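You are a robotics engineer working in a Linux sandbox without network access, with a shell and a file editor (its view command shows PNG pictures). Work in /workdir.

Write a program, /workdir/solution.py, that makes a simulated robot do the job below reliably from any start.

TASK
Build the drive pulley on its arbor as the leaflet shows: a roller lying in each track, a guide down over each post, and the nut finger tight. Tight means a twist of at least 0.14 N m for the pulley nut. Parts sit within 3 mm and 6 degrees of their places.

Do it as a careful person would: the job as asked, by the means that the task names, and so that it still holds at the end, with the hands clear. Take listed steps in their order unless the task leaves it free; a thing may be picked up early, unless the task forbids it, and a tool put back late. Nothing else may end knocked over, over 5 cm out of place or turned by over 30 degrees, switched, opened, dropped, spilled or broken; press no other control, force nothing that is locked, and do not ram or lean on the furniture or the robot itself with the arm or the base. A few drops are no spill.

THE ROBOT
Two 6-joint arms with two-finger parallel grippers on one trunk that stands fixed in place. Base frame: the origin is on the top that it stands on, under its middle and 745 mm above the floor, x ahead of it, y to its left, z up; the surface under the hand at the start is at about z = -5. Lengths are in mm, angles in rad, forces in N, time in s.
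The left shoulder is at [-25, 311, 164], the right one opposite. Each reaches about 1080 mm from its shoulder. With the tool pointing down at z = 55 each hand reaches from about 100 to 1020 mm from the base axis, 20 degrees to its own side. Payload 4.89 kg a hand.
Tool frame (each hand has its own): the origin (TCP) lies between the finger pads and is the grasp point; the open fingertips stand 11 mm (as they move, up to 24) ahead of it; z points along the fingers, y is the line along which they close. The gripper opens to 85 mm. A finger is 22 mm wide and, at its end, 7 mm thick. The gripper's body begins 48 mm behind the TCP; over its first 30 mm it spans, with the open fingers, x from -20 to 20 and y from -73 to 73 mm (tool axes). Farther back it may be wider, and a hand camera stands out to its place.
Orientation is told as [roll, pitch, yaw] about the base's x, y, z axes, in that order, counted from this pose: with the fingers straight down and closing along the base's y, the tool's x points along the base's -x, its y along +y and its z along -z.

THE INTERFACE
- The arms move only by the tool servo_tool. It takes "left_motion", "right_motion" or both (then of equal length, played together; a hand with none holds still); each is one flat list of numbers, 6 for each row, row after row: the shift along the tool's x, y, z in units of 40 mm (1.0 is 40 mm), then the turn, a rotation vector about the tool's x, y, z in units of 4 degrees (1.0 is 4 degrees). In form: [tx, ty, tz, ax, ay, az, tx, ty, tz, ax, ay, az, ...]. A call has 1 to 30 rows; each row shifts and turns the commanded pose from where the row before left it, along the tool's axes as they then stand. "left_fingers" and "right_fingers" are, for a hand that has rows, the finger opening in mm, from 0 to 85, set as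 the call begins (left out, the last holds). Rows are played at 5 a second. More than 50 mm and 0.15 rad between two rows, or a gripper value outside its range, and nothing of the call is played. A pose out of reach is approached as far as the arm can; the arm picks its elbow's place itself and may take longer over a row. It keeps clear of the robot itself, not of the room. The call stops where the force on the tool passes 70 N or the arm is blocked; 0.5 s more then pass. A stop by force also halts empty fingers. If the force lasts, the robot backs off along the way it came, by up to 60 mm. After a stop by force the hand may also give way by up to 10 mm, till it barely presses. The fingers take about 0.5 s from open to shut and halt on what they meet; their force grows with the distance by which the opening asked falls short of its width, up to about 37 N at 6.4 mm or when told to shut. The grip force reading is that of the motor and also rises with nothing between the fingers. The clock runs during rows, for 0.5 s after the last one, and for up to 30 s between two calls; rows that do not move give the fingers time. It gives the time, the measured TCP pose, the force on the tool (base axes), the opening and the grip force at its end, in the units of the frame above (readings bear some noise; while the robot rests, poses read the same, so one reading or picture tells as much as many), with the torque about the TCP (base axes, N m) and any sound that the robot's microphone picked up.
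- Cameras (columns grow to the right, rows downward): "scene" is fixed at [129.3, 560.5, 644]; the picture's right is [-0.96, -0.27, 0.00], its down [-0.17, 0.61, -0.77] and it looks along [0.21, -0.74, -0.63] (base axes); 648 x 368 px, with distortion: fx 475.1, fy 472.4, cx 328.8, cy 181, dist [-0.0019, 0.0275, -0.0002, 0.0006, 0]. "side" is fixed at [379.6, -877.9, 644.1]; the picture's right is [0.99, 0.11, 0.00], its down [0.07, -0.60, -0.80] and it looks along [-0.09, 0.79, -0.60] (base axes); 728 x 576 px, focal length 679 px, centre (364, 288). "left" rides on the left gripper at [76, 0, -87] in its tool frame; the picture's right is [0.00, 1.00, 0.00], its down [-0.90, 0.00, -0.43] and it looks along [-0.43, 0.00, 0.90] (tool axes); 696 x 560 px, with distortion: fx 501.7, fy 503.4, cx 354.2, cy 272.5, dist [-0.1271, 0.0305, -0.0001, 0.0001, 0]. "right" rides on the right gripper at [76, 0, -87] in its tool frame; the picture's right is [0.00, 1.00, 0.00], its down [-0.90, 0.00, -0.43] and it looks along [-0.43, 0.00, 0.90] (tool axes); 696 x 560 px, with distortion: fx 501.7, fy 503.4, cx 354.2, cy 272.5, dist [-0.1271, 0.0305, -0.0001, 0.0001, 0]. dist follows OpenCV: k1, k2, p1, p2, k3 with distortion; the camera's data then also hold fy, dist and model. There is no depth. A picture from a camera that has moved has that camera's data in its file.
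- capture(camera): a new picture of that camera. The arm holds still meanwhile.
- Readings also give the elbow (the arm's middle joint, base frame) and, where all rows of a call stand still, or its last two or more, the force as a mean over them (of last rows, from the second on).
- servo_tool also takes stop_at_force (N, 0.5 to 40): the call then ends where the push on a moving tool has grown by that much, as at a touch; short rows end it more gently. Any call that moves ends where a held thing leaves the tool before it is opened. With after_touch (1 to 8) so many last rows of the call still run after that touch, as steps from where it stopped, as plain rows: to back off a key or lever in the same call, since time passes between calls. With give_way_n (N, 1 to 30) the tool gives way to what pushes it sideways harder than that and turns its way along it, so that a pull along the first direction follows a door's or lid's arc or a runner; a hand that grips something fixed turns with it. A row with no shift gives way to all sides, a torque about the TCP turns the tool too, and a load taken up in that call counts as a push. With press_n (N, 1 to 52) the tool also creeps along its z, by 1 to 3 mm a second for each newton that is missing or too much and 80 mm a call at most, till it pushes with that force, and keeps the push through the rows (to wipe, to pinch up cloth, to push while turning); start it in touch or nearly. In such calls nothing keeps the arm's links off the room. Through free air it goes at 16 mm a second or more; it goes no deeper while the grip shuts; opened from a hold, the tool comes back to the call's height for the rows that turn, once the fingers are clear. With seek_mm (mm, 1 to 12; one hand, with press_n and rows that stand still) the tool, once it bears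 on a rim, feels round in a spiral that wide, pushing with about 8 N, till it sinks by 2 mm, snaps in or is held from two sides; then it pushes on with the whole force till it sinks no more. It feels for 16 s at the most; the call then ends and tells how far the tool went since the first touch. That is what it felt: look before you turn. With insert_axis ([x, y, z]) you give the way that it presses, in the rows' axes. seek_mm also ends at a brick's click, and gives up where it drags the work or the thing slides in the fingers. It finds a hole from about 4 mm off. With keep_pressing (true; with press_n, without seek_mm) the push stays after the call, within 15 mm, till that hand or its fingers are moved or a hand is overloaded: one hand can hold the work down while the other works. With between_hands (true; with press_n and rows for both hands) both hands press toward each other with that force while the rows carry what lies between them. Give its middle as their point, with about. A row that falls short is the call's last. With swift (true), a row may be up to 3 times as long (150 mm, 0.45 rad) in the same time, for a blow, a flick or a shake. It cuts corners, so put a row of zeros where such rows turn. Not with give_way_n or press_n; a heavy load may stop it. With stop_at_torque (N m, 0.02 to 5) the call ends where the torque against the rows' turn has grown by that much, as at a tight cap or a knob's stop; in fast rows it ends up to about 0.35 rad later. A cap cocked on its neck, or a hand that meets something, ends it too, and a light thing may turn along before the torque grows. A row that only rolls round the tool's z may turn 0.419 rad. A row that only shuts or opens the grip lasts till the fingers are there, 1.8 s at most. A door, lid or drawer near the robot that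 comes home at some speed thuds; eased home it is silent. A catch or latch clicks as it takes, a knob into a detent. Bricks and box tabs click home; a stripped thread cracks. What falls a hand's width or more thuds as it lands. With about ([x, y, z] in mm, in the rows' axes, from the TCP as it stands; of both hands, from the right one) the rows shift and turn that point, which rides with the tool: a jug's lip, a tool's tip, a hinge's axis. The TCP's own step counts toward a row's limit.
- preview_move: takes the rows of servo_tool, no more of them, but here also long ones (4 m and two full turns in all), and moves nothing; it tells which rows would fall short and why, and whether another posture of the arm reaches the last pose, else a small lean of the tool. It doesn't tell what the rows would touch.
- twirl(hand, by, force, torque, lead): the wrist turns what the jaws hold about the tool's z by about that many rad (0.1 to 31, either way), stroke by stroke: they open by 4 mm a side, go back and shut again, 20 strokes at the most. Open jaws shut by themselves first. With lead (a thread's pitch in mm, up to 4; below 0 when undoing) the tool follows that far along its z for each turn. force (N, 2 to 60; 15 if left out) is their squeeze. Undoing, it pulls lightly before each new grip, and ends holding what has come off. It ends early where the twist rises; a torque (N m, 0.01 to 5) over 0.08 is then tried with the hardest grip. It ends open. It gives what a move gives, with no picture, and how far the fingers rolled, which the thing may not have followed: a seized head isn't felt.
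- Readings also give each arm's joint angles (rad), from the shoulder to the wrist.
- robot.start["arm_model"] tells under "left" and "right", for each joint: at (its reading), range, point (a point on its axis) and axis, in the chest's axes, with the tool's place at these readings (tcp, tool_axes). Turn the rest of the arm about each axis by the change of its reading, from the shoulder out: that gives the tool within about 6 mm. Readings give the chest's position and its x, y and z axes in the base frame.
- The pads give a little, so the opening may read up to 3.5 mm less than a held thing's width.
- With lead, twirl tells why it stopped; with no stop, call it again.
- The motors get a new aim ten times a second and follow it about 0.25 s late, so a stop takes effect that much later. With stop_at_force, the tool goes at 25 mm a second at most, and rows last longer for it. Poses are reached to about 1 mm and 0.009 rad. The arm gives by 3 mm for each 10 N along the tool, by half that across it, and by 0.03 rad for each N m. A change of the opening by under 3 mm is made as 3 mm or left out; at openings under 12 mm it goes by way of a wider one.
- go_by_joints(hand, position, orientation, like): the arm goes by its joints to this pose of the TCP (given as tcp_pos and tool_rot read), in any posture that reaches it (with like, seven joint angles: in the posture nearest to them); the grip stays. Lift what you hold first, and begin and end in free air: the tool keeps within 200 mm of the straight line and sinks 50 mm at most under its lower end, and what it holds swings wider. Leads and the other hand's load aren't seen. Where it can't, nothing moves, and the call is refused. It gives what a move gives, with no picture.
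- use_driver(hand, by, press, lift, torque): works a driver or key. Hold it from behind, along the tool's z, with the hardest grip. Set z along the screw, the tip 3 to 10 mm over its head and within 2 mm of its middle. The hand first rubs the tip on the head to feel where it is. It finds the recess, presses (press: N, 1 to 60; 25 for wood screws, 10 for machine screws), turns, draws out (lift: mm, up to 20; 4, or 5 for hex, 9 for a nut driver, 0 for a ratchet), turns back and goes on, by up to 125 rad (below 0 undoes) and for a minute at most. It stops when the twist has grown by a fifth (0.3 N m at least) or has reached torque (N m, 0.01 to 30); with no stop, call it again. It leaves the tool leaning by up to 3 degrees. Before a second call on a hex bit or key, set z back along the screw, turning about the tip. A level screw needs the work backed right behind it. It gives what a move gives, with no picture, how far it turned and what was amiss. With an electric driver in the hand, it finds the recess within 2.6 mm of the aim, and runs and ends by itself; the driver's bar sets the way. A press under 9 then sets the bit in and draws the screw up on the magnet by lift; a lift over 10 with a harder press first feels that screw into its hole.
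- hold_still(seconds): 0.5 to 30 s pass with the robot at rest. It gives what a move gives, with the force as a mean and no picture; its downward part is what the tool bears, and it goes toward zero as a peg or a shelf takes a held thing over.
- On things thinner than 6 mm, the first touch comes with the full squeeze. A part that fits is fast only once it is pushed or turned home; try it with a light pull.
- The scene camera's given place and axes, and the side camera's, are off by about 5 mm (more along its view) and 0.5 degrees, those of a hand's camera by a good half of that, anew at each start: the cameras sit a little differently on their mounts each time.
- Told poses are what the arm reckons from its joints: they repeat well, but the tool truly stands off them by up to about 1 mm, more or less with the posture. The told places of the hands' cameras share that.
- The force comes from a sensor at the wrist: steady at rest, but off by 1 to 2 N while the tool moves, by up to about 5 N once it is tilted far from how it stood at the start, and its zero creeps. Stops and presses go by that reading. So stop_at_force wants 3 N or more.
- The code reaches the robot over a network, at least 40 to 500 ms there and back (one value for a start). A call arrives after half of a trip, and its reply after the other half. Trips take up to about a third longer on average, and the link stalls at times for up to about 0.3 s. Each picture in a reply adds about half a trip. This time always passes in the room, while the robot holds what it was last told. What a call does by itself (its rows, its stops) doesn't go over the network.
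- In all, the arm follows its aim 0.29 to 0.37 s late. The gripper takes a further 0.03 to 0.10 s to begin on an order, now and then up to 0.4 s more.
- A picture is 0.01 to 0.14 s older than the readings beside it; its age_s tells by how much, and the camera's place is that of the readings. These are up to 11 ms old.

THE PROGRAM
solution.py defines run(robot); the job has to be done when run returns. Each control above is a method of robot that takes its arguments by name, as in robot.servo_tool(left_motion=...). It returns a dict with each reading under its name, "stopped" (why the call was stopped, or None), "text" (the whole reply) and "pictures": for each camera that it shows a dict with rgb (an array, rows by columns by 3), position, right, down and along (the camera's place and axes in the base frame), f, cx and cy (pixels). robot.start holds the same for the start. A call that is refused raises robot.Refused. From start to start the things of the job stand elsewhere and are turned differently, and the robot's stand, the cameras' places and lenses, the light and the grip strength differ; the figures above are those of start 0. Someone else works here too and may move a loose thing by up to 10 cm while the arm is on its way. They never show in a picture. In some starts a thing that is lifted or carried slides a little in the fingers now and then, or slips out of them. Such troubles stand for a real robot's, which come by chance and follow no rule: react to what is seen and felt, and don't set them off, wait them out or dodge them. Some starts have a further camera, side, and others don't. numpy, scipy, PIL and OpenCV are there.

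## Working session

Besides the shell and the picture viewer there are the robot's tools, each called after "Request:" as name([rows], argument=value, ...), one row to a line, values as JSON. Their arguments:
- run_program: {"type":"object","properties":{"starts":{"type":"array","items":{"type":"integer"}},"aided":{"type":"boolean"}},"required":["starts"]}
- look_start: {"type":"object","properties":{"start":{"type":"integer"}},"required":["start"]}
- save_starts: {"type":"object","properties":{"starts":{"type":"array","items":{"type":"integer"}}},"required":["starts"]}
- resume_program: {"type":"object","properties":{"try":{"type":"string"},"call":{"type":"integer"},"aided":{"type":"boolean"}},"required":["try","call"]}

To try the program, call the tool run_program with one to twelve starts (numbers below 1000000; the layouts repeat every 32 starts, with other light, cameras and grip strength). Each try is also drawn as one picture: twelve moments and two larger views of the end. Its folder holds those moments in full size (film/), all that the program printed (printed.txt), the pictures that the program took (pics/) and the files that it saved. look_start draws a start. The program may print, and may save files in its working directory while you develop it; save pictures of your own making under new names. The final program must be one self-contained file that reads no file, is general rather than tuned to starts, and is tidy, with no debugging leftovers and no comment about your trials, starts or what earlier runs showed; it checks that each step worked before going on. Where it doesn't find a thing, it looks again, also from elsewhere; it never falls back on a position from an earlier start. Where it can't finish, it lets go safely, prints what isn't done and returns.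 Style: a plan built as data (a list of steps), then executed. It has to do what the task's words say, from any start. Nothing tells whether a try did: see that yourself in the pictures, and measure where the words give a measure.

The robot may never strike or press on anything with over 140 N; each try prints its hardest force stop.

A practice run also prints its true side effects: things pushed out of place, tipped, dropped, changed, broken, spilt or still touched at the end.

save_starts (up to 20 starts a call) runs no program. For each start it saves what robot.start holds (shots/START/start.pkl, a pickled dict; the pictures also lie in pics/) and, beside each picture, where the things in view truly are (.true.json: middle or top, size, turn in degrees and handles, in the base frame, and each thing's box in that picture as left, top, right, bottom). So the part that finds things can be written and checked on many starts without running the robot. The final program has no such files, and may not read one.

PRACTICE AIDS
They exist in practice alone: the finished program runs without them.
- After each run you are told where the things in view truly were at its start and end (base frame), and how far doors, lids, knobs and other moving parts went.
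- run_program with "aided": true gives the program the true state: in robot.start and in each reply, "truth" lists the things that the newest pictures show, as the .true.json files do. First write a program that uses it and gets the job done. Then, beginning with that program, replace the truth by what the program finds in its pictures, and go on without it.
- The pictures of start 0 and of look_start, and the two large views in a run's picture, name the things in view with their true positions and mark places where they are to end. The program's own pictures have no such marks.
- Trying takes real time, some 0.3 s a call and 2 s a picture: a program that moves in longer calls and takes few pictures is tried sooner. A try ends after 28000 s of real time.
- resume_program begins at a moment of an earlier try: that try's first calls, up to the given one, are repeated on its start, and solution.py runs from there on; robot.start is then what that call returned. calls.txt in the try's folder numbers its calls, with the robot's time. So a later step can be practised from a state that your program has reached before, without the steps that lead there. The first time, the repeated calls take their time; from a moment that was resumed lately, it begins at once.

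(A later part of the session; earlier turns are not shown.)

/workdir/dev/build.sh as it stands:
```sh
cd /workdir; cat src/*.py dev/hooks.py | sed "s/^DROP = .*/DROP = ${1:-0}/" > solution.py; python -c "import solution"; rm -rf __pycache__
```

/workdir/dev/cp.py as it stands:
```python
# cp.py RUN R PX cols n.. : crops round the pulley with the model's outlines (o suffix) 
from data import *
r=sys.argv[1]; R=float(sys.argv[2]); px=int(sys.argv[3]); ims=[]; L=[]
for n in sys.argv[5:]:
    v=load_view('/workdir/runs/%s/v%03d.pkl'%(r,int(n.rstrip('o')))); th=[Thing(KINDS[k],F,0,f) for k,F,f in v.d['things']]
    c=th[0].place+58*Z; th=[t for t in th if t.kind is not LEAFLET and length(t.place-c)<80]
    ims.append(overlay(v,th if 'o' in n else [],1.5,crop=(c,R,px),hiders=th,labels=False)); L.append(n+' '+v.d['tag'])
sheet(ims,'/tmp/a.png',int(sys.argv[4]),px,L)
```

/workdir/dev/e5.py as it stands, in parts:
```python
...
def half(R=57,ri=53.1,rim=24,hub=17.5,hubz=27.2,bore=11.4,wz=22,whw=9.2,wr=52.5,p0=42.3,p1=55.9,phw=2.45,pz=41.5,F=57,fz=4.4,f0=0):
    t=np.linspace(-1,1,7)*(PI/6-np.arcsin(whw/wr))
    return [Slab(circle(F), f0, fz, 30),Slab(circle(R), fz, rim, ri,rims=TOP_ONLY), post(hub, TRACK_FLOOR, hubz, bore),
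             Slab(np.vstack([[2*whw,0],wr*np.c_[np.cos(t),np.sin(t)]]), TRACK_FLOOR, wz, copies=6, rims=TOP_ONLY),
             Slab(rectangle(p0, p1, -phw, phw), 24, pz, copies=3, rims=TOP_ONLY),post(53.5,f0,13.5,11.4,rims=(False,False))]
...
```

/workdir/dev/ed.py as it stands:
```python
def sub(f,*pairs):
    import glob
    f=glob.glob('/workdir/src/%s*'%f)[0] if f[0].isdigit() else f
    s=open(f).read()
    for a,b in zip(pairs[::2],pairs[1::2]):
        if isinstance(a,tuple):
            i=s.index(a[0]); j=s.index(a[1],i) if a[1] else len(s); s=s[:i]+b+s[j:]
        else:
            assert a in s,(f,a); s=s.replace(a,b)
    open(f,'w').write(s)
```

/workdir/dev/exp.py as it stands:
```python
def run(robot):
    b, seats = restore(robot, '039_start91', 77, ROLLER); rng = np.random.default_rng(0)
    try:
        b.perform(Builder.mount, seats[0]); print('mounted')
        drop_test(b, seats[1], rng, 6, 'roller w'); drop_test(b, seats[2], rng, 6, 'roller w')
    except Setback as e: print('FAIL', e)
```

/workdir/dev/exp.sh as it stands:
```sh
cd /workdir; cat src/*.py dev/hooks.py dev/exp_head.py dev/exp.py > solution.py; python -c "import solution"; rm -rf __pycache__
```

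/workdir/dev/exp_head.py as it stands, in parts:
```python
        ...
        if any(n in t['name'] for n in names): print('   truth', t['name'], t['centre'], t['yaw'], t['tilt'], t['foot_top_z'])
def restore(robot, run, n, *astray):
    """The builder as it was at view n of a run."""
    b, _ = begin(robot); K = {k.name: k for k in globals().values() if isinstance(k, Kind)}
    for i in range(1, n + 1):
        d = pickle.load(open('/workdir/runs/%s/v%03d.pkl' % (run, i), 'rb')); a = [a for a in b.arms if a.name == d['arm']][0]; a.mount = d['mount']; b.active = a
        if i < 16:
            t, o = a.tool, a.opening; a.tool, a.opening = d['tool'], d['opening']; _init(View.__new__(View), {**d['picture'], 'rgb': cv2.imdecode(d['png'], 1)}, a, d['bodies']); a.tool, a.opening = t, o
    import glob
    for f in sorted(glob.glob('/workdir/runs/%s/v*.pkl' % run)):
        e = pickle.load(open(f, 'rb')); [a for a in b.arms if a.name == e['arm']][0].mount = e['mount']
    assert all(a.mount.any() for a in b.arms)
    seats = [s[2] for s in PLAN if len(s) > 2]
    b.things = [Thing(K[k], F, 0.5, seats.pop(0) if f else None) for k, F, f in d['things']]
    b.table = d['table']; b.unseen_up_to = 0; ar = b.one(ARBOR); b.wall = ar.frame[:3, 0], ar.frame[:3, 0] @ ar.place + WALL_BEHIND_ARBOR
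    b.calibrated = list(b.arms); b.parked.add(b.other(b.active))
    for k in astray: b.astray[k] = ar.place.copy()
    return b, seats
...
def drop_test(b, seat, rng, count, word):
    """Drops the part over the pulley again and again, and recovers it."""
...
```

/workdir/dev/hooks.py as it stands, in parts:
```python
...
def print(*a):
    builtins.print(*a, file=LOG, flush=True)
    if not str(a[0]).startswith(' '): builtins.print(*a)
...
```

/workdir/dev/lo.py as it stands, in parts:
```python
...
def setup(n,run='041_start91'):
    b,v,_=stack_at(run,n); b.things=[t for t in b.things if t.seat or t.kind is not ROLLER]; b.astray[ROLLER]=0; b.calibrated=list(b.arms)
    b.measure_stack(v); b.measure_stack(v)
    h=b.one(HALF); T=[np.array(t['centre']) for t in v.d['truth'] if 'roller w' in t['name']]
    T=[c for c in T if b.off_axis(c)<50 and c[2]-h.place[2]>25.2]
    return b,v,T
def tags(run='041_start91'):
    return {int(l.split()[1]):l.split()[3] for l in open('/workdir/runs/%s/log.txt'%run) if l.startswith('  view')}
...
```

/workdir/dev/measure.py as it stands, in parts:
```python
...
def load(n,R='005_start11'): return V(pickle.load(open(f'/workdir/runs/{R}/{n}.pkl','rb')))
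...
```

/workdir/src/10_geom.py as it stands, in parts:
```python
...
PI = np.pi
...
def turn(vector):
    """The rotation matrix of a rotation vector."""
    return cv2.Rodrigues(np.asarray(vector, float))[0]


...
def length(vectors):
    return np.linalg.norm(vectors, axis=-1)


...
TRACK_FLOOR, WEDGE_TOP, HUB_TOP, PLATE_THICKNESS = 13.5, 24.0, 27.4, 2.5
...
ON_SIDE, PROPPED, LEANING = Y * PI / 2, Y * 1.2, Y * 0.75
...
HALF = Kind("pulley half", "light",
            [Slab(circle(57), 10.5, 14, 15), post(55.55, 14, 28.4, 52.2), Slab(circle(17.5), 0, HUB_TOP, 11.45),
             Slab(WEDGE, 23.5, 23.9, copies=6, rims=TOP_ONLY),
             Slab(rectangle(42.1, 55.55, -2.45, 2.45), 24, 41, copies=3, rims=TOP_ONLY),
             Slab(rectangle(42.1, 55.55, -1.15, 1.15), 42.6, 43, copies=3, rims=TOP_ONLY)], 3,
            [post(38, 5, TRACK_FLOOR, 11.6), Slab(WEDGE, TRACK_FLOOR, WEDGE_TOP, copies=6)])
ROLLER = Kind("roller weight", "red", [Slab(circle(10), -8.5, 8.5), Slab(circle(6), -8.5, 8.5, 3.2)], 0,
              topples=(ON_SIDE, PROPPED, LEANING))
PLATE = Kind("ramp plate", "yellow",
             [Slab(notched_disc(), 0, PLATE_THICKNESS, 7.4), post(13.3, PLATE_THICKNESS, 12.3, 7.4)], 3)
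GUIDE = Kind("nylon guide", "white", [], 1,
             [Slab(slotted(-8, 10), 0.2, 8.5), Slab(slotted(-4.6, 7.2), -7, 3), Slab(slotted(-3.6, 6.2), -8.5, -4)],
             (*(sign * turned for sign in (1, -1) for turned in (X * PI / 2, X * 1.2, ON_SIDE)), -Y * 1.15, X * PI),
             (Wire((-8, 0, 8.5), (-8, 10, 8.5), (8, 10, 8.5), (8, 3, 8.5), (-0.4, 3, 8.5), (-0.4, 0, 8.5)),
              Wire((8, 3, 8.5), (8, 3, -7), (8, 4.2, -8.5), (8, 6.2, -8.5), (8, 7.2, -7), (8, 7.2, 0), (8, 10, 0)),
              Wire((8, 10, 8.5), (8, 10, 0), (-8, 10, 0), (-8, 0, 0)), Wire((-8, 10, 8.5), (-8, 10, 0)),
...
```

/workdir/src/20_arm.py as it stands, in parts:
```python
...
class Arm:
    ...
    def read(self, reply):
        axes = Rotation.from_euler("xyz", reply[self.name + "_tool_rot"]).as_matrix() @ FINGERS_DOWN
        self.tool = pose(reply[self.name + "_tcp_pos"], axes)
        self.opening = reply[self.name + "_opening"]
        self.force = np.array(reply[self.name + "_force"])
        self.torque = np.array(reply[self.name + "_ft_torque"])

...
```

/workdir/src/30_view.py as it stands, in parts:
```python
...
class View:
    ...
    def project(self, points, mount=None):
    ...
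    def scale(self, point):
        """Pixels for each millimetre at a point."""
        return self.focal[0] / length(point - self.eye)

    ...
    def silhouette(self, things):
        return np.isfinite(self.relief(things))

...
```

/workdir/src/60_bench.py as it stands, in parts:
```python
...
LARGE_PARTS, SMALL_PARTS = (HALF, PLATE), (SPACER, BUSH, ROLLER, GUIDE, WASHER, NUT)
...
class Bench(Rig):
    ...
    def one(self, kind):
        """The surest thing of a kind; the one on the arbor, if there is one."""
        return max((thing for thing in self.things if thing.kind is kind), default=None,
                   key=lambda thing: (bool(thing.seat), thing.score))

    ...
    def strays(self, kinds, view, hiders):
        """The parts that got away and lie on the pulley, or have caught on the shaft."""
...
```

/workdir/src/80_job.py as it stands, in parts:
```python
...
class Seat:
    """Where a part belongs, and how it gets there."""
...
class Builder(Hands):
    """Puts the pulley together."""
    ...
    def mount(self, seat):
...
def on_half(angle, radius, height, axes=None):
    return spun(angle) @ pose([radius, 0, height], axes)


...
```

View /tmp/a.png

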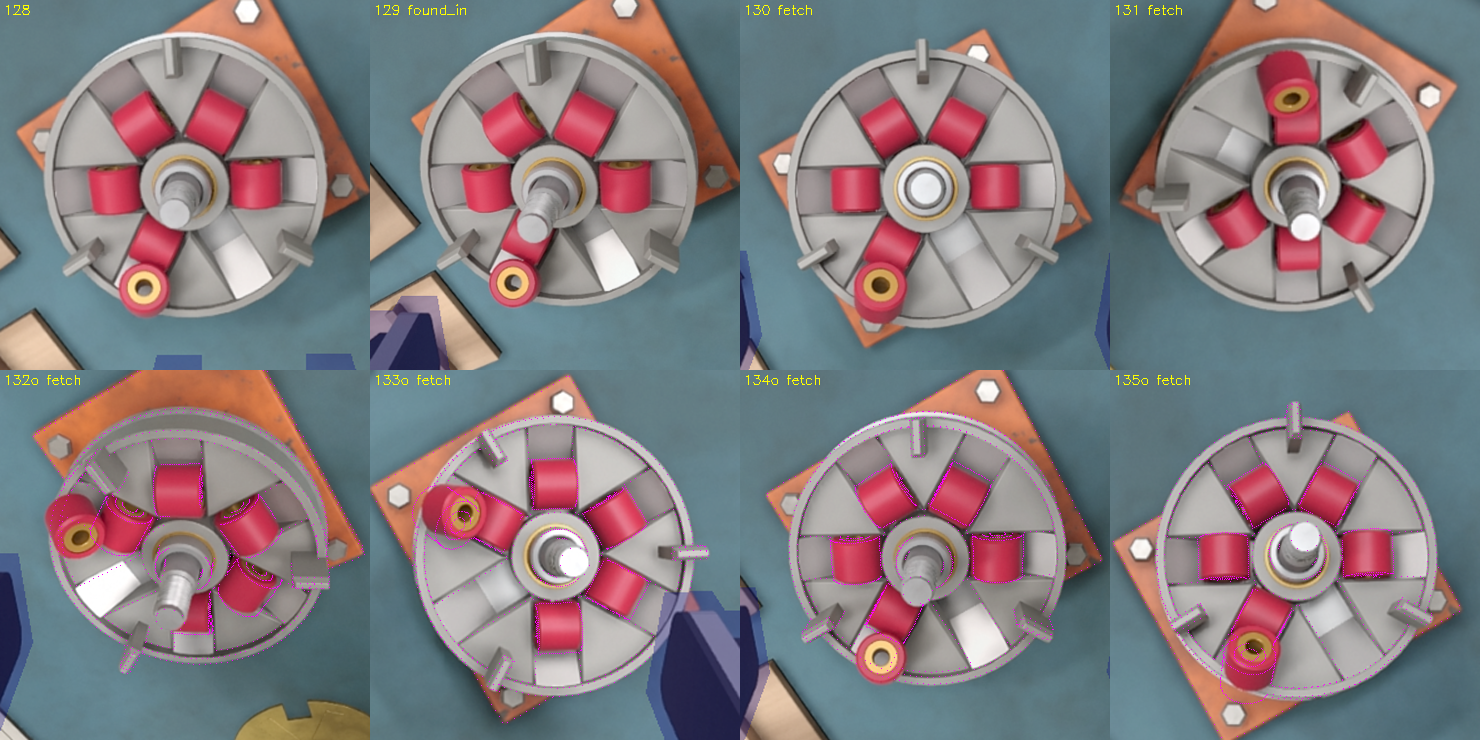

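```bash
cd /workdir/dev; cat > lo5.py <<'E'
# strays benchmark
from lo import *
res=[]; fp=[]
for run,lo,hi,step in ('041_start91',0,440,4),('042_start91',0,130,1),('042_start91',130,231,2):
    G=tags(run); o=[]
    N=[n for n in G if G[n] in('fetch','reach_for') and lo<=n<hi][::step][int(sys.argv[1])::2]
    for n in N:
        b,v,T=setup(n,run); h=b.one(HALF)
        if not T or length(v.project(T[0])-v.centre)>150 or length(v.eye-T[0])>330: continue
        found=b.strays(SMALL_PARTS,v,b.things)
        d=lambda t,c: length(v.project(t.place)-v.project(c))/v.scale(c)
        for c in T:
            e=min([(d(t,c),t.score) for t in found],default=(99,0)); res.append(e[0]<3)
            if e[0]>=3: o.append('%d:%.0f'%(n,e[0]))
        fp+=['%d(%.2f)'%(n,t.score) for t in found if min(d(t,c) for c in T)>12]
    print(run,*o)
print(sum(res),len(res),'fp',*fp)
E
sh build.sh; time (./py lo5.py 0 > /tmp/l0 & ./py lo5.py 1 > /tmp/l1; wait); cat /tmp/l0 /tmp/l1
```

```text
041_start91 113:99 214:99 214:99 306:28 331:99
042_start91 83:99
042_start91 130:3 142:99 183:99 187:99
55 65 fp
041_start91 85:3 158:99 275:35 292:99 327:99
042_start91
042_start91 181:99 185:99 189:99
52 60 fp
real	1m0.082s
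user	1m56.193s
sys	0m0.799s
```

```bash
cd /workdir/dev; sed -i "s/130,231,2/130,180,1/" lo5.py; (./py lo5.py 0 > /tmp/l0 & ./py lo5.py 1 > /tmp/l1; wait); cat /tmp/l0 /tmp/l1
python - <<'E'
from ed import sub
sub('10','''              topples=(ON_SIDE, PROPPED, LEANING))
PLATE''','''              topples=(ON_SIDE, PROPPED, LEANING, LEANING / 2))
PLATE''')
E
sh build.sh; (./py lo5.py 0 > /tmp/l0 & ./py lo5.py 1 > /tmp/l1; wait); cat /tmp/l0 /tmp/l1
python - <<'E'
from ed import sub
sub('60','''within = view.silhouette([half]) & ~view.silhouette([thing for thing in hiders + found if thing.kind is kind])''','''within = ndimage.distance_transform_edt(~view.silhouette([half])) < 10 * view.scale(half.place)
                within &= ~view.silhouette([thing for thing in hiders + found if thing.kind is kind])''')
E
sh build.sh; (./py lo5.py 0 > /tmp/l0 & ./py lo5.py 1 > /tmp/l1; wait); cat /tmp/l0 /tmp/l1
```

```text
041_start91 113:99 214:99 214:99 306:28 331:99
042_start91 83:99
042_start91 130:3 142:99
56 64 fp
041_start91 85:3 158:99 275:35 292:99 327:99
042_start91
042_start91 131:99 133:99 135:99 137:99
51 60 fp
041_start91 113:99 214:99 214:99 306:28 331:99
042_start91
042_start91
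59 64 fp
041_start91 66:3 85:3 158:4 275:35 292:3 327:99
042_start91
042_start91 131:99
53 60 fp
041_start91 113:99 214:99 214:99 306:28 331:99
042_start91
042_start91
59 64 fp
041_start91 66:3 85:3 158:4 292:3 327:99
042_start91
042_start91 131:99
54 60 fp
```

```bash
cd /workdir/dev; python - <<'E'
from ed import sub
sub('60','''within = ndimage.distance_transform_edt(~view.silhouette([half])) < 10 * view.scale(half.place)
                within &= ~view.silhouette([thing for thing in hiders + found if thing.kind is kind])''','''within = view.silhouette([half]) & ~view.silhouette([thing for thing in hiders + found if thing.kind is kind])''')
s=open('exp_head.py').read()
s=s.replace("def restore(robot, run, n, *astray):","def restore(robot, run, n, *astray, later=None):")
s=s.replace("    seats = [s[2]","    if later: d = pickle.load(open('/workdir/runs/%s/v%03d.pkl' % later, 'rb')); b.active = [a for a in b.arms if a.name == d['arm']][0]\n    seats = [s[2]")
open('exp_head.py','w').write(s)
open('exp.py','w').write('''def run(robot):
    b, seats = restore(robot, '039_start91', 20, ROLLER, later=('042_start91', 128)); rng = np.random.default_rng(1)
    try:
        drop_test(b, seats[0], rng, 12, 'roller w')
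    except Setback as e: print('FAIL', e)
''')
E
sh exp.sh; grep -n "" ../runs/042_start91/calls.txt | sed -n '1,3p;876,882p' | cut -c1-150
```

```text
1:1 1.0 s servo_tool
2:2 2.4 s servo_tool
3:3 2.9 s preview_move
876:876 1777.5 s servo_tool
877:877 1779.4 s servo_tool
878:878 1781.6 s servo_tool
879:879 1781.8 s capture
880:880 1782.3 s preview_move
881:881 1784.1 s servo_tool
882:882 1784.3 s capture
```

Request:
resume_program(try="042_start91", call=879, aided=true)

```text
start 91: the program ran to its end; ended at 3187 s after 766 calls; force stops 1, the hardest at 86 N; side effects: none; picture: runs/043_start91/film.png
truly, at the start (base frame, mm): black spacer ring middle [425.0, -251.0, 19.0], turned -91.0 degrees; steel bush middle [124.0, -156.0, 17.0], turned -89.0 degrees; pulley half middle [152.0, 50.0, 21.0], turned -81.0 degrees; ramp plate middle [409.0, 98.0, 6.0], turned -134.0 degrees; pulley washer middle [425.0, -301.0, 19.0], turned -91.0 degrees; roller weight middle [402.0, -449.0, 9.0], turned 110.0 degrees; roller weight middle [231.0, -150.0, 9.0], turned -76.0 degrees; roller weight middle [352.0, -215.0, 17.0], turned 177.0 degrees; roller weight middle [545.0, -106.0, 9.0], turned 153.0 degrees; roller weight middle [262.0, -439.0, 9.0], turned -151.0 degrees; roller weight middle [281.0, -129.0, 9.0], turned -92.0 degrees; nylon guide middle [303.0, -93.0, 8.0], turned 81.0 degrees; nylon guide middle [368.0, -6.0, 8.0], turned -1.0 degrees; nylon guide middle [150.0, -202.0, 8.0], turned -11.0 degrees; pulley nut middle [177.0, -67.0, 6.0], turned 77.0 degrees; leaflet middle [673.0, -57.0, 132.0], turned -91.0 degrees
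truly, at the end (base frame, mm): steel bush middle [370.0, -100.0, 50.0], turned -115.0 degrees; pulley half middle [370.0, -100.0, 54.0], turned -119.0 degrees; ramp plate middle [409.0, 98.0, 6.0], turned -134.0 degrees; pulley washer middle [425.0, -302.0, 19.0], turned -91.0 degrees; roller weight middle [402.0, -449.0, 9.0], turned 110.0 degrees; roller weight middle [342.0, -100.0, 56.0], turned -89.0 degrees; roller weight middle [397.0, -99.0, 55.0], turned -89.0 degrees; roller weight middle [355.0, -75.0, 56.0], turned 31.0 degrees; roller weight middle [385.0, -125.0, 59.0], turned -59.0 degrees; roller weight middle [383.0, -76.0, 55.0], turned 151.0 degrees; nylon guide middle [316.0, 229.0, 8.0], turned -23.0 degrees; nylon guide middle [435.0, 230.0, 8.0], turned 44.0 degrees; nylon guide middle [86.0, -225.0, 7.0], turned 121.0 degrees; pulley nut middle [177.0, -67.0, 6.0], turned 77.0 degrees; ring board middle [425.0, -312.0, 9.0], turned -91.0 degrees; roller board middle [312.0, -296.0, 5.0], turned -88.0 degrees
DROP 0 #52 v14: r27 a328 z26.9 y2 t123
! #75 v20 set_down: the held thing left the tool
DROP 1 #107 v27: r29 a330 z26.9 y90 t120
DROP 2 #163 v40: 
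DROP 3 #225 v55: r30 a328 z26.9 y92 t67
! #250 v62 set_down: the held thing left the tool
DROP 4 #306 v74: 
DROP 5 #337 v82: r34 a331 z28.9 y8 t154
! #366 v90 set_down: the held thing left the tool
DROP 6 #398 v97: 
DROP 7 #489 v119: 
DROP 8 #550 v134: 
DROP 9 #581 v142: 
DROP 10 #636 v155: r33 a328 z28.9 y131 t66
DROP 11 #697 v170: r29 a332 z26.9 y89 t47
```

```bash
cd /workdir/dev; grep -n "70 N\|passed\|LEANT" ../runs/043_start91/log.txt | cut -c1-220 | head -5; tail -12 ../runs/043_start91/log.txt | cut -c1-160; ./py cp.py 043_start91 75 250 6 1 2 8 14 27 40 55 74 82 97 119 134 142 155 170 175 180 183
```

```text
 > measure_hold cpu 0.0 [-0.83  0.   -0.  ] [ 0.   0.  -0.3]
 > measure_stack cpu 0.2 arbor [-0.32 -0.42  0.  ] 0.0 pulley half [-0.39 -0.12  0.  ] -0.2
  #762 servo_tool left 1  [393.9, -97.5, 146.0] F [0.0, 1.1, 0.3] o 17.3 t 3177.0  
  #763 servo_tool left 26 {'stop_at_force': 4} [394.1, -97.7, 88.2] F [0.3, 1.4, 0.1] o 17.3 t 3183.0  
 > sink cpu 0.0 True off goal [ 0.03 -0.55  5.59]
  #764 servo_tool left 3 {'left_fingers': 20.3} [394.2, -97.6, 88.6] F [0.5, 1.9, 1.0] o 20.1 t 3184.7  
  #765 servo_tool left 7  [393.9, -97.5, 153.4] F [0.6, 0.7, -0.7] o 20.1 t 3186.9  
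 > place cpu 0.3
  view 188 left mount eye [ 317. -105.  248.]
 > measure_stack cpu 0.2 arbor [-0.11 -0.26  0.  ] 0.0 pulley half [-0.32 -0.84  0.  ] -3.9
 > sits cpu 0.2 roller weight True m 0.88 c 0.91 off [-1.28  0.32  0.  ]
 > mount cpu 56.7 roller weight ==============================
```

View /tmp/a.png

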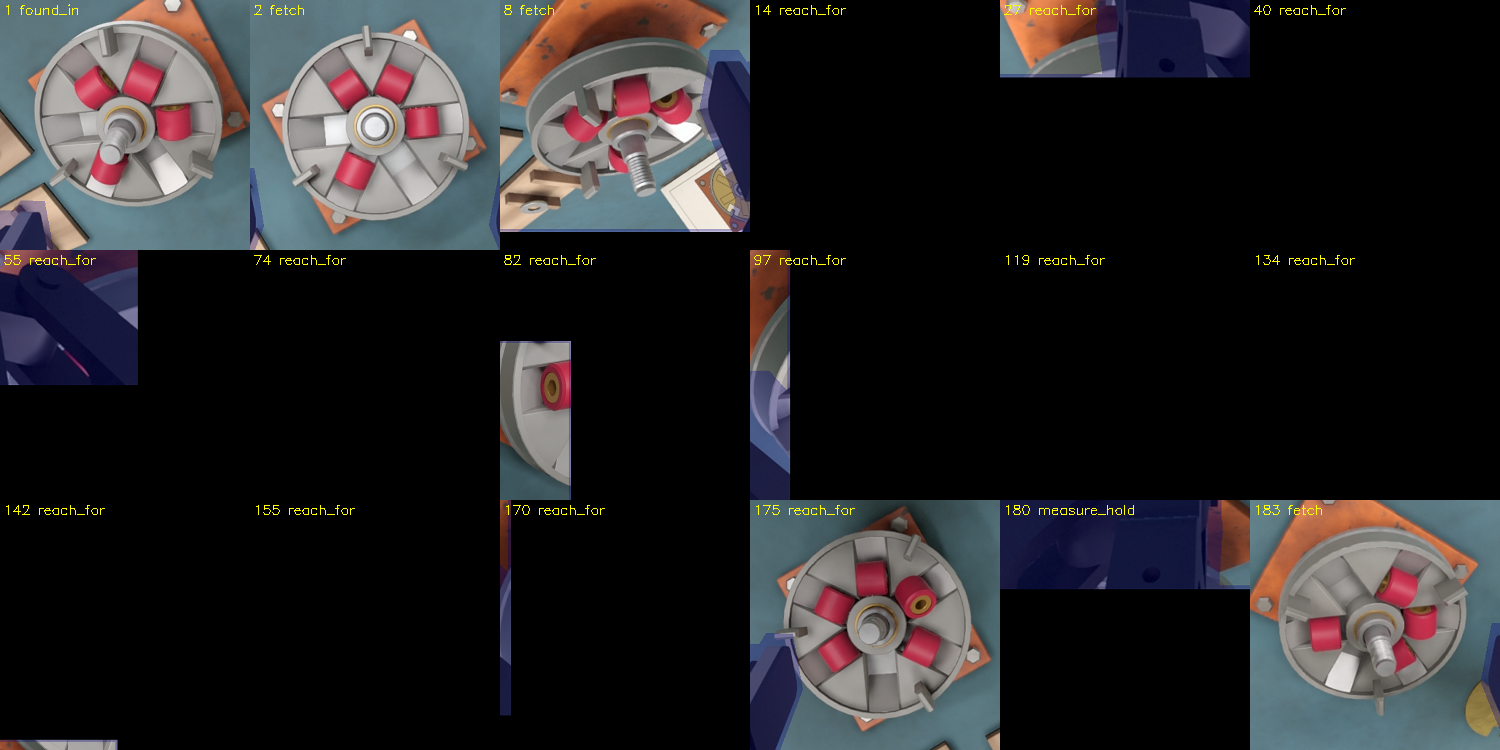

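```bash
cd /workdir/dev; python - <<'E'
from ed import sub
sub('80','''    def found_in(self, seat):''','''    def review(self, seats):
        """Goes over these seats again if a part that got away may have upset those already in them."""
        for seat in seats:
            if seat.kind in self.astray:
                self.mount(seat)

    def found_in(self, seat):''',
'''PLAN = [
''','''TRACKS = [Seat(ROLLER, HALF, on_half((k + 0.5) * PI / 3, 29, TRACK_FLOOR + 10, turn(Z * PI / 2) @ turn(ON_SIDE)),
               turns=1, release=(5.5, 7.5), push=4, spread=3, signs=(0.54, 0.35)) for k in range(6)]
POSTS = [Seat(GUIDE, HALF, on_half(k * 2 * PI / 3, 41.5, 36.8),
              turns=1, release=(-3, 3), push=7, finish=Builder.press_home, signs=(0.42, 0.1)) for k in range(3)]
PLAN = [
''',
'''    *[(f"lay a roller in track {k + 1}", Builder.mount,
       Seat(ROLLER, HALF, on_half((k + 0.5) * PI / 3, 29, TRACK_FLOOR + 10, turn(Z * PI / 2) @ turn(ON_SIDE)),
            turns=1, release=(5.5, 7.5), push=4, spread=3, signs=(0.54, 0.35))) for k in range(6)],
''','''    *[(f"lay a roller in track {k}", Builder.mount, seat) for k, seat in enumerate(TRACKS, 1)],
    ("make sure that no roller has been upset", Builder.review, TRACKS),
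''',
'''    *[(f"push a guide down over post {k + 1}", Builder.mount,
       Seat(GUIDE, HALF, on_half(k * 2 * PI / 3, 41.5, 36.8), turns=1, release=(-3, 3), push=7,
            finish=Builder.press_home, signs=(0.42, 0.1))) for k in range(3)],
''','''    *[(f"push a guide down over post {k}", Builder.mount, seat) for k, seat in enumerate(POSTS, 1)],
''')
E
grep -n "in PLAN" *.py | cut -c1-140; sed -i "s/for s in PLAN if len(s) *> *2/for s in PLAN if s[1] is Builder.mount or len(s)>2 and isinstance(s[2],Seat)/" *.py; grep -n "in PLAN" *.py | cut -c1-160; sh build.sh; cat hooks.py | head -70 | cut -c1-200
```

```text
d1.py:4:seat=[s[2] for s in PLAN if len(s)>2 and s[2].kind is PLATE][0]
data.py:61:SEATS=[s[2] for s in PLAN if len(s)>2]
exp_head.py:21:    seats = [s[2] for s in PLAN if len(s) > 2]
mc.py:54:    for words,*step in PLAN[1:]:
s1.py:4:seats=[s[2] for s in PLAN if len(s)>2]
d1.py:4:seat=[s[2] for s in PLAN if s[1] is Builder.mount or len(s)>2 and isinstance(s[2],Seat) and s[2].kind is PLATE][0]
data.py:61:SEATS=[s[2] for s in PLAN if s[1] is Builder.mount or len(s)>2 and isinstance(s[2],Seat)]
exp_head.py:21:    seats = [s[2] for s in PLAN if s[1] is Builder.mount or len(s)>2 and isinstance(s[2],Seat)]
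mc.py:54:    for words,*step in PLAN[1:]:
s1.py:4:seats=[s[2] for s in PLAN if s[1] is Builder.mount or len(s)>2 and isinstance(s[2],Seat)]


# ======== development hooks
import pickle, time, traceback
np.set_printoptions(suppress=True, precision=2, linewidth=170)
import builtins
LOG = open('log.txt', 'w')
def print(*a):
    builtins.print(*a, file=LOG, flush=True)
    if not str(a[0]).startswith(' '): builtins.print(*a)
DEV = {'n': 0, 'tag': '', 'truth': None, 'm': (0, 0, 0), 'drops': {}}
DROP = 0.0
_init = View.__init__
def _vinit(self, picture, arm, bodies):
    _init(self, picture, arm, bodies)
    DEV['n'] += 1; self.n = DEV['n']
    d = {k: v for k, v in picture.items() if k != 'rgb'}
    pickle.dump(dict(picture=d, arm=arm.name, tool=arm.tool, opening=arm.opening, mount=arm.mount, bodies=bodies, truth=DEV['truth'],
                     png=cv2.imencode('.png', self.rgb)[1], tag=DEV['tag'], load=arm.load and (arm.load.kind.name, arm.load.frame),
                     things=[(t.kind.name, t.frame, bool(t.seat)) for t in DEV['rig'].things], table=DEV['rig'].table), open('v%03d.pkl' % DEV['n'], 'wb'))
    print('  view', DEV['n'], arm.name, DEV['tag'], 'eye', self.eye.round())
View.__init__ = _vinit
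class Spy:
    def __init__(s, robot): s.r = robot; s.start = robot.start; s.Refused = robot.Refused; s.calls = 0
    def __getattr__(s, name):
        def call(**kw):
            h = 'left' if 'left_motion' in kw else 'right'; arm = [a for a in DEV['rig'].arms if a.name == h][0]; rows = kw.get(h + '_motion', [])
            stage = sum(bool(t.seat) for t in DEV['rig'].things)
            if DROP and name == 'servo_tool' and arm.load and DEV['tag'] == 'place' and len(rows) > 36 and len(kw) == 1 and stage not in DEV['drops'] and DEV['drops'].setdefault(stage, np.random.rand(
                n = len(rows) // 6; k = np.random.randint(max(1, n - 14), n - 3); m, f = h + '_motion', h + '_fingers'
                s.r.servo_tool(**{m: rows[:6 * k]}); r = s.r.servo_tool(**{m: rows[6 * k:6 * k + 18], f: arm.opening + 8})
                r = s.r.servo_tool(**{m: [0.] * 18, f: arm.opening - 7}); s.calls += 2; r['stopped'] = 'TEST DROP %s at r %.0f' % (arm.load.kind.name, DEV['rig'].off_axis(np.array(r[h + '_tcp_pos'])))
            elif DROP and name == 'servo_tool' and arm.load and DEV['tag'] == 'sink' and -stage - 1 not in DEV['drops'] and DEV['drops'].setdefault(-stage - 1, np.random.rand() < {HALF: 0.5, PLATE: 0.
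                k = np.random.randint(1, min(24, len(rows) // 6 - 14)); m, f = h + '_motion', h + '_fingers'
                s.r.servo_tool(**{m: rows[:6 * k]}); r = s.r.servo_tool(**{m: [0.] * 18, f: arm.opening + 8})
                r = s.r.servo_tool(**{m: rows_through(arm.aim, [shifted(arm.aim, 25 * Z)] * 3)})
                r = s.r.servo_tool(**{m: [0.] * 18, f: arm.opening - 7}); s.calls += 3; r['stopped'] = 'TEST DROP'; print('! HOVER DROP', arm.load.kind.name, k)
            else: r = getattr(s.r, name)(**kw)
            s.calls += 1
            if name == 'capture': DEV['truth'] = r.get('truth')
            elif name == 'preview_move':
                for k in r:
                    if 'short' in k: print('  #%d preview' % s.calls, k, str(r[k])[:150])
            else:
                h = kw.get('hand') or ('left' if 'left_motion' in kw else 'right')
                known = ('left_', 'right_', 'chest', 'clock', 'text', 'pictures', 'stopped', 'truth', 'left joints', 'right joints', 'stops so far', 'hardest press')
                print('  #%d' % s.calls, name, h, len(kw.get(h + '_motion', [])) // 6, {k: v for k, v in kw.items() if 'motion' not in k and k not in ('hand', 'insert_axis')} or '', r[h + '_tcp_pos'],
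                      (r['stopped'] or '').replace('the force on the tool changed by as much as was asked','TOUCH').split('; the commanded')[0][:200], {k: v for k, v in r.items() if not k.startswith(k
                if any('leant' in k for k in r): print('! #%d LEANT' % s.calls, [k for k in r if 'leant' in k])
            return r
        return call
_rinit = Rig.__init__
def _riginit(self, robot):
    DEV['rig'] = self; _rinit(self, Spy(robot))
Rig.__init__ = _riginit
def rv(F): return np.degrees(turn_of(F[:3,:3])).round(1)
def wrap(cls, name, after=None, before=None):
    f = getattr(cls, name)
    def g(self, *a, **k):
        old = DEV['tag']; DEV['tag'] = name; t = time.process_time(); b = before(self, *a, **k) if before else None
        try: r = f(self, *a, **k)
        except Setback as e:
            if not hasattr(e, 'told'): e.told = 1; print('! #%d v%d %s: %s' % (self.robot.calls, DEV['n'], name, str(e).split('hand): ')[-1].split('; the comm')[0][:70]))
            raise
        finally: DEV['tag'] = old
        try: print(' >', name, 'cpu %.1f' % (time.process_time() - t), *(after(self, r, b, *a, **k) if after else ()))
        except Exception as e: print(' hook error', name, e)
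        return r
    setattr(cls, name, g)
    for i, s in enumerate(PLAN):
```

Request:
run_program(starts=[99,100,101,102,103,104,105,106,107,108,109,110])

```text
start 99: the simulator could not run this start; take another

start 100: the simulator could not run this start; take another

start 101: the simulator could not run this start; take another

start 102: the simulator could not run this start; take another

start 103: the simulator could not run this start; take another

start 104: the simulator could not run this start; take another

start 105: the simulator could not run this start; take another

start 106: the simulator could not run this start; take another

start 107: the simulator could not run this start; take another

start 108: the simulator could not run this start; take another

start 109: the simulator could not run this start; take another

start 110: the simulator could not run this start; take another
```

```bash
cd /workdir; df -h . /tmp | cat; du -sh runs shots 2>/dev/null; ls runs | tail -4; python -c "import solution; print('import ok')"; rm -rf __pycache__; free -m | head -2; ps aux --sort=-%cpu | head -4 | cut -c1-150
```

```text
Filesystem      Size  Used Avail Use% Mounted on
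/dev/vda        252G   19G   64G  23% /
/dev/vda        252G   19G   64G  23% /
17G	runs
249M	shots
044_start108
044_start109
044_start110
044_start99
import ok
               total        used        free      shared  buff/cache   available
Mem:            3984         485        3226          13         530        3499
USER       PID %CPU %MEM    VSZ   RSS TTY      STAT START   TIME COMMAND
root        51  2.2  0.0      0     0 ?        S    00:06  26:16 [kswapd0]
root         1  0.4  0.3  67300 14468 ?        S<Ll 00:06   5:49 /process_api --firecracker-init --addr 0.0.0.0:2024 --max-ws-buffer-size 32768 --bloc
```

```bash
cd /workdir; ls -la runs/044_start99 runs/044_start110 | head -20; for s in 99 100 105 110; do ls runs/044_start$s | wc -l; done; du -sh runs/04[0-3]* | cat; ls /tmp | wc -l; du -sh /tmp | cat
```

```text
runs/044_start110:
total 9452
drwxr-xr-x   4 agent agent   4096 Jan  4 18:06 .
drwxr-xr-x 170 agent agent   4096 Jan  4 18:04 ..
drwxr-xr-x   2 agent agent   4096 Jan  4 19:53 .link
-rw-r--r--   1 agent agent   5579 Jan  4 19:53 log.txt
drwxr-xr-x   2 agent agent   4096 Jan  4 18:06 pics
-rw-r--r--   1 agent agent      0 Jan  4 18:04 printed.txt
-rw-r--r--   1 agent agent 110713 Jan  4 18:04 solution.py
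-rw-r--r--   1 agent agent 466446 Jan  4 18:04 v001.pkl
-rw-r--r--   1 agent agent 478469 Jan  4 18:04 v002.pkl
-rw-r--r--   1 agent agent 509544 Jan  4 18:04 v003.pkl
-rw-r--r--   1 agent agent 513431 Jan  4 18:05 v004.pkl
-rw-r--r--   1 agent agent 493182 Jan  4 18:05 v005.pkl
-rw-r--r--   1 agent agent 538641 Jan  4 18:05 v006.pkl
-rw-r--r--   1 agent agent 509309 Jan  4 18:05 v007.pkl
-rw-r--r--   1 agent agent 507869 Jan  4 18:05 v008.pkl
-rw-r--r--   1 agent agent 453435 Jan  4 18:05 v009.pkl
-rw-r--r--   1 agent agent 454554 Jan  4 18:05 v010.pkl
-rw-r--r--   1 agent agent 488191 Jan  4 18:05 v011.pkl
23
25
24
24
115M	runs/040_start91
667M	runs/041_start91
214M	runs/042_start91
160M	runs/043_start91
151
12M	/tmpdu: cannot read directory '/tmp/line_io_timeout_responses/own': Permission denied
du: cannot read directory '/tmp/bash_tool_aae9d1c7-4ec1-4cd0-a9a4-023d1709c067': Permission denied
```

```bash
cd /workdir/dev; python - <<'E'
from ed import sub
sub('10','from functools import cache, cached_property','from functools import cache, lru_cache',
'''        self.field = self.cell * (cv2.distanceTransform(1 - inside, cv2.DIST_L2, 5)
                                  - cv2.distanceTransform(inside, cv2.DIST_L2, 5) + inside)''',
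'''        self.field = np.float16(self.cell * (cv2.distanceTransform(1 - inside, cv2.DIST_L2, 5)
                                             - cv2.distanceTransform(inside, cv2.DIST_L2, 5) + inside))''')
sub('30','''    @cached_property
''','''    @property
    @lru_cache(maxsize=2)
''')
E
grep -n cached_property ../src/*.py *.py; sh build.sh; ./py mem.py; (./py lo5.py 0 > /tmp/l0 & ./py lo5.py 1 > /tmp/l1; wait); tail -qn1 /tmp/l0 /tmp/l1; cd ../runs; rm -rf 044_* 0[01][0-9]_*/pics 02[0-9]_*/pics 03[0-6]_*/pics; du -sh .
```

```text
bare RssAnon 3356 kB RssFile 7728 kB VmHWM 11084 kB
np cv2 RssAnon 16912 kB RssFile 27260 kB VmHWM 44172 kB
scipy RssAnon 37612 kB RssFile 42796 kB VmHWM 80408 kB
solution RssAnon 61604 kB RssFile 45644 kB VmHWM 107248 kB
data RssAnon 80304 kB RssFile 45644 kB VmHWM 125948 kB
rig RssAnon 89908 kB RssFile 49152 kB VmHWM 139396 kB
views RssAnon 147452 kB RssFile 49152 kB VmHWM 196604 kB
[16 39] [32 55] [36 59] [40 64] [41 64] [42 65] [46 70] boards RssAnon 210384 kB RssFile 51312 kB VmHWM 275080 kB
[55 71] [59 79] [64 83] [70 88] [74 97] [ 77 101] [ 78 102] study RssAnon 255784 kB RssFile 51424 kB VmHWM 315904 kB
{'mat': dtype('float32'), 'grey': dtype('float32'), 'dark': dtype('float32'), 'light': dtype('float32'), 'white': dtype('float32'), 'red': dtype('float32'), 'yellow': dtype('float32'), 'orange': dtype('float32')} {1: dty
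59 64 fp
53 60 fp
10G	.
```

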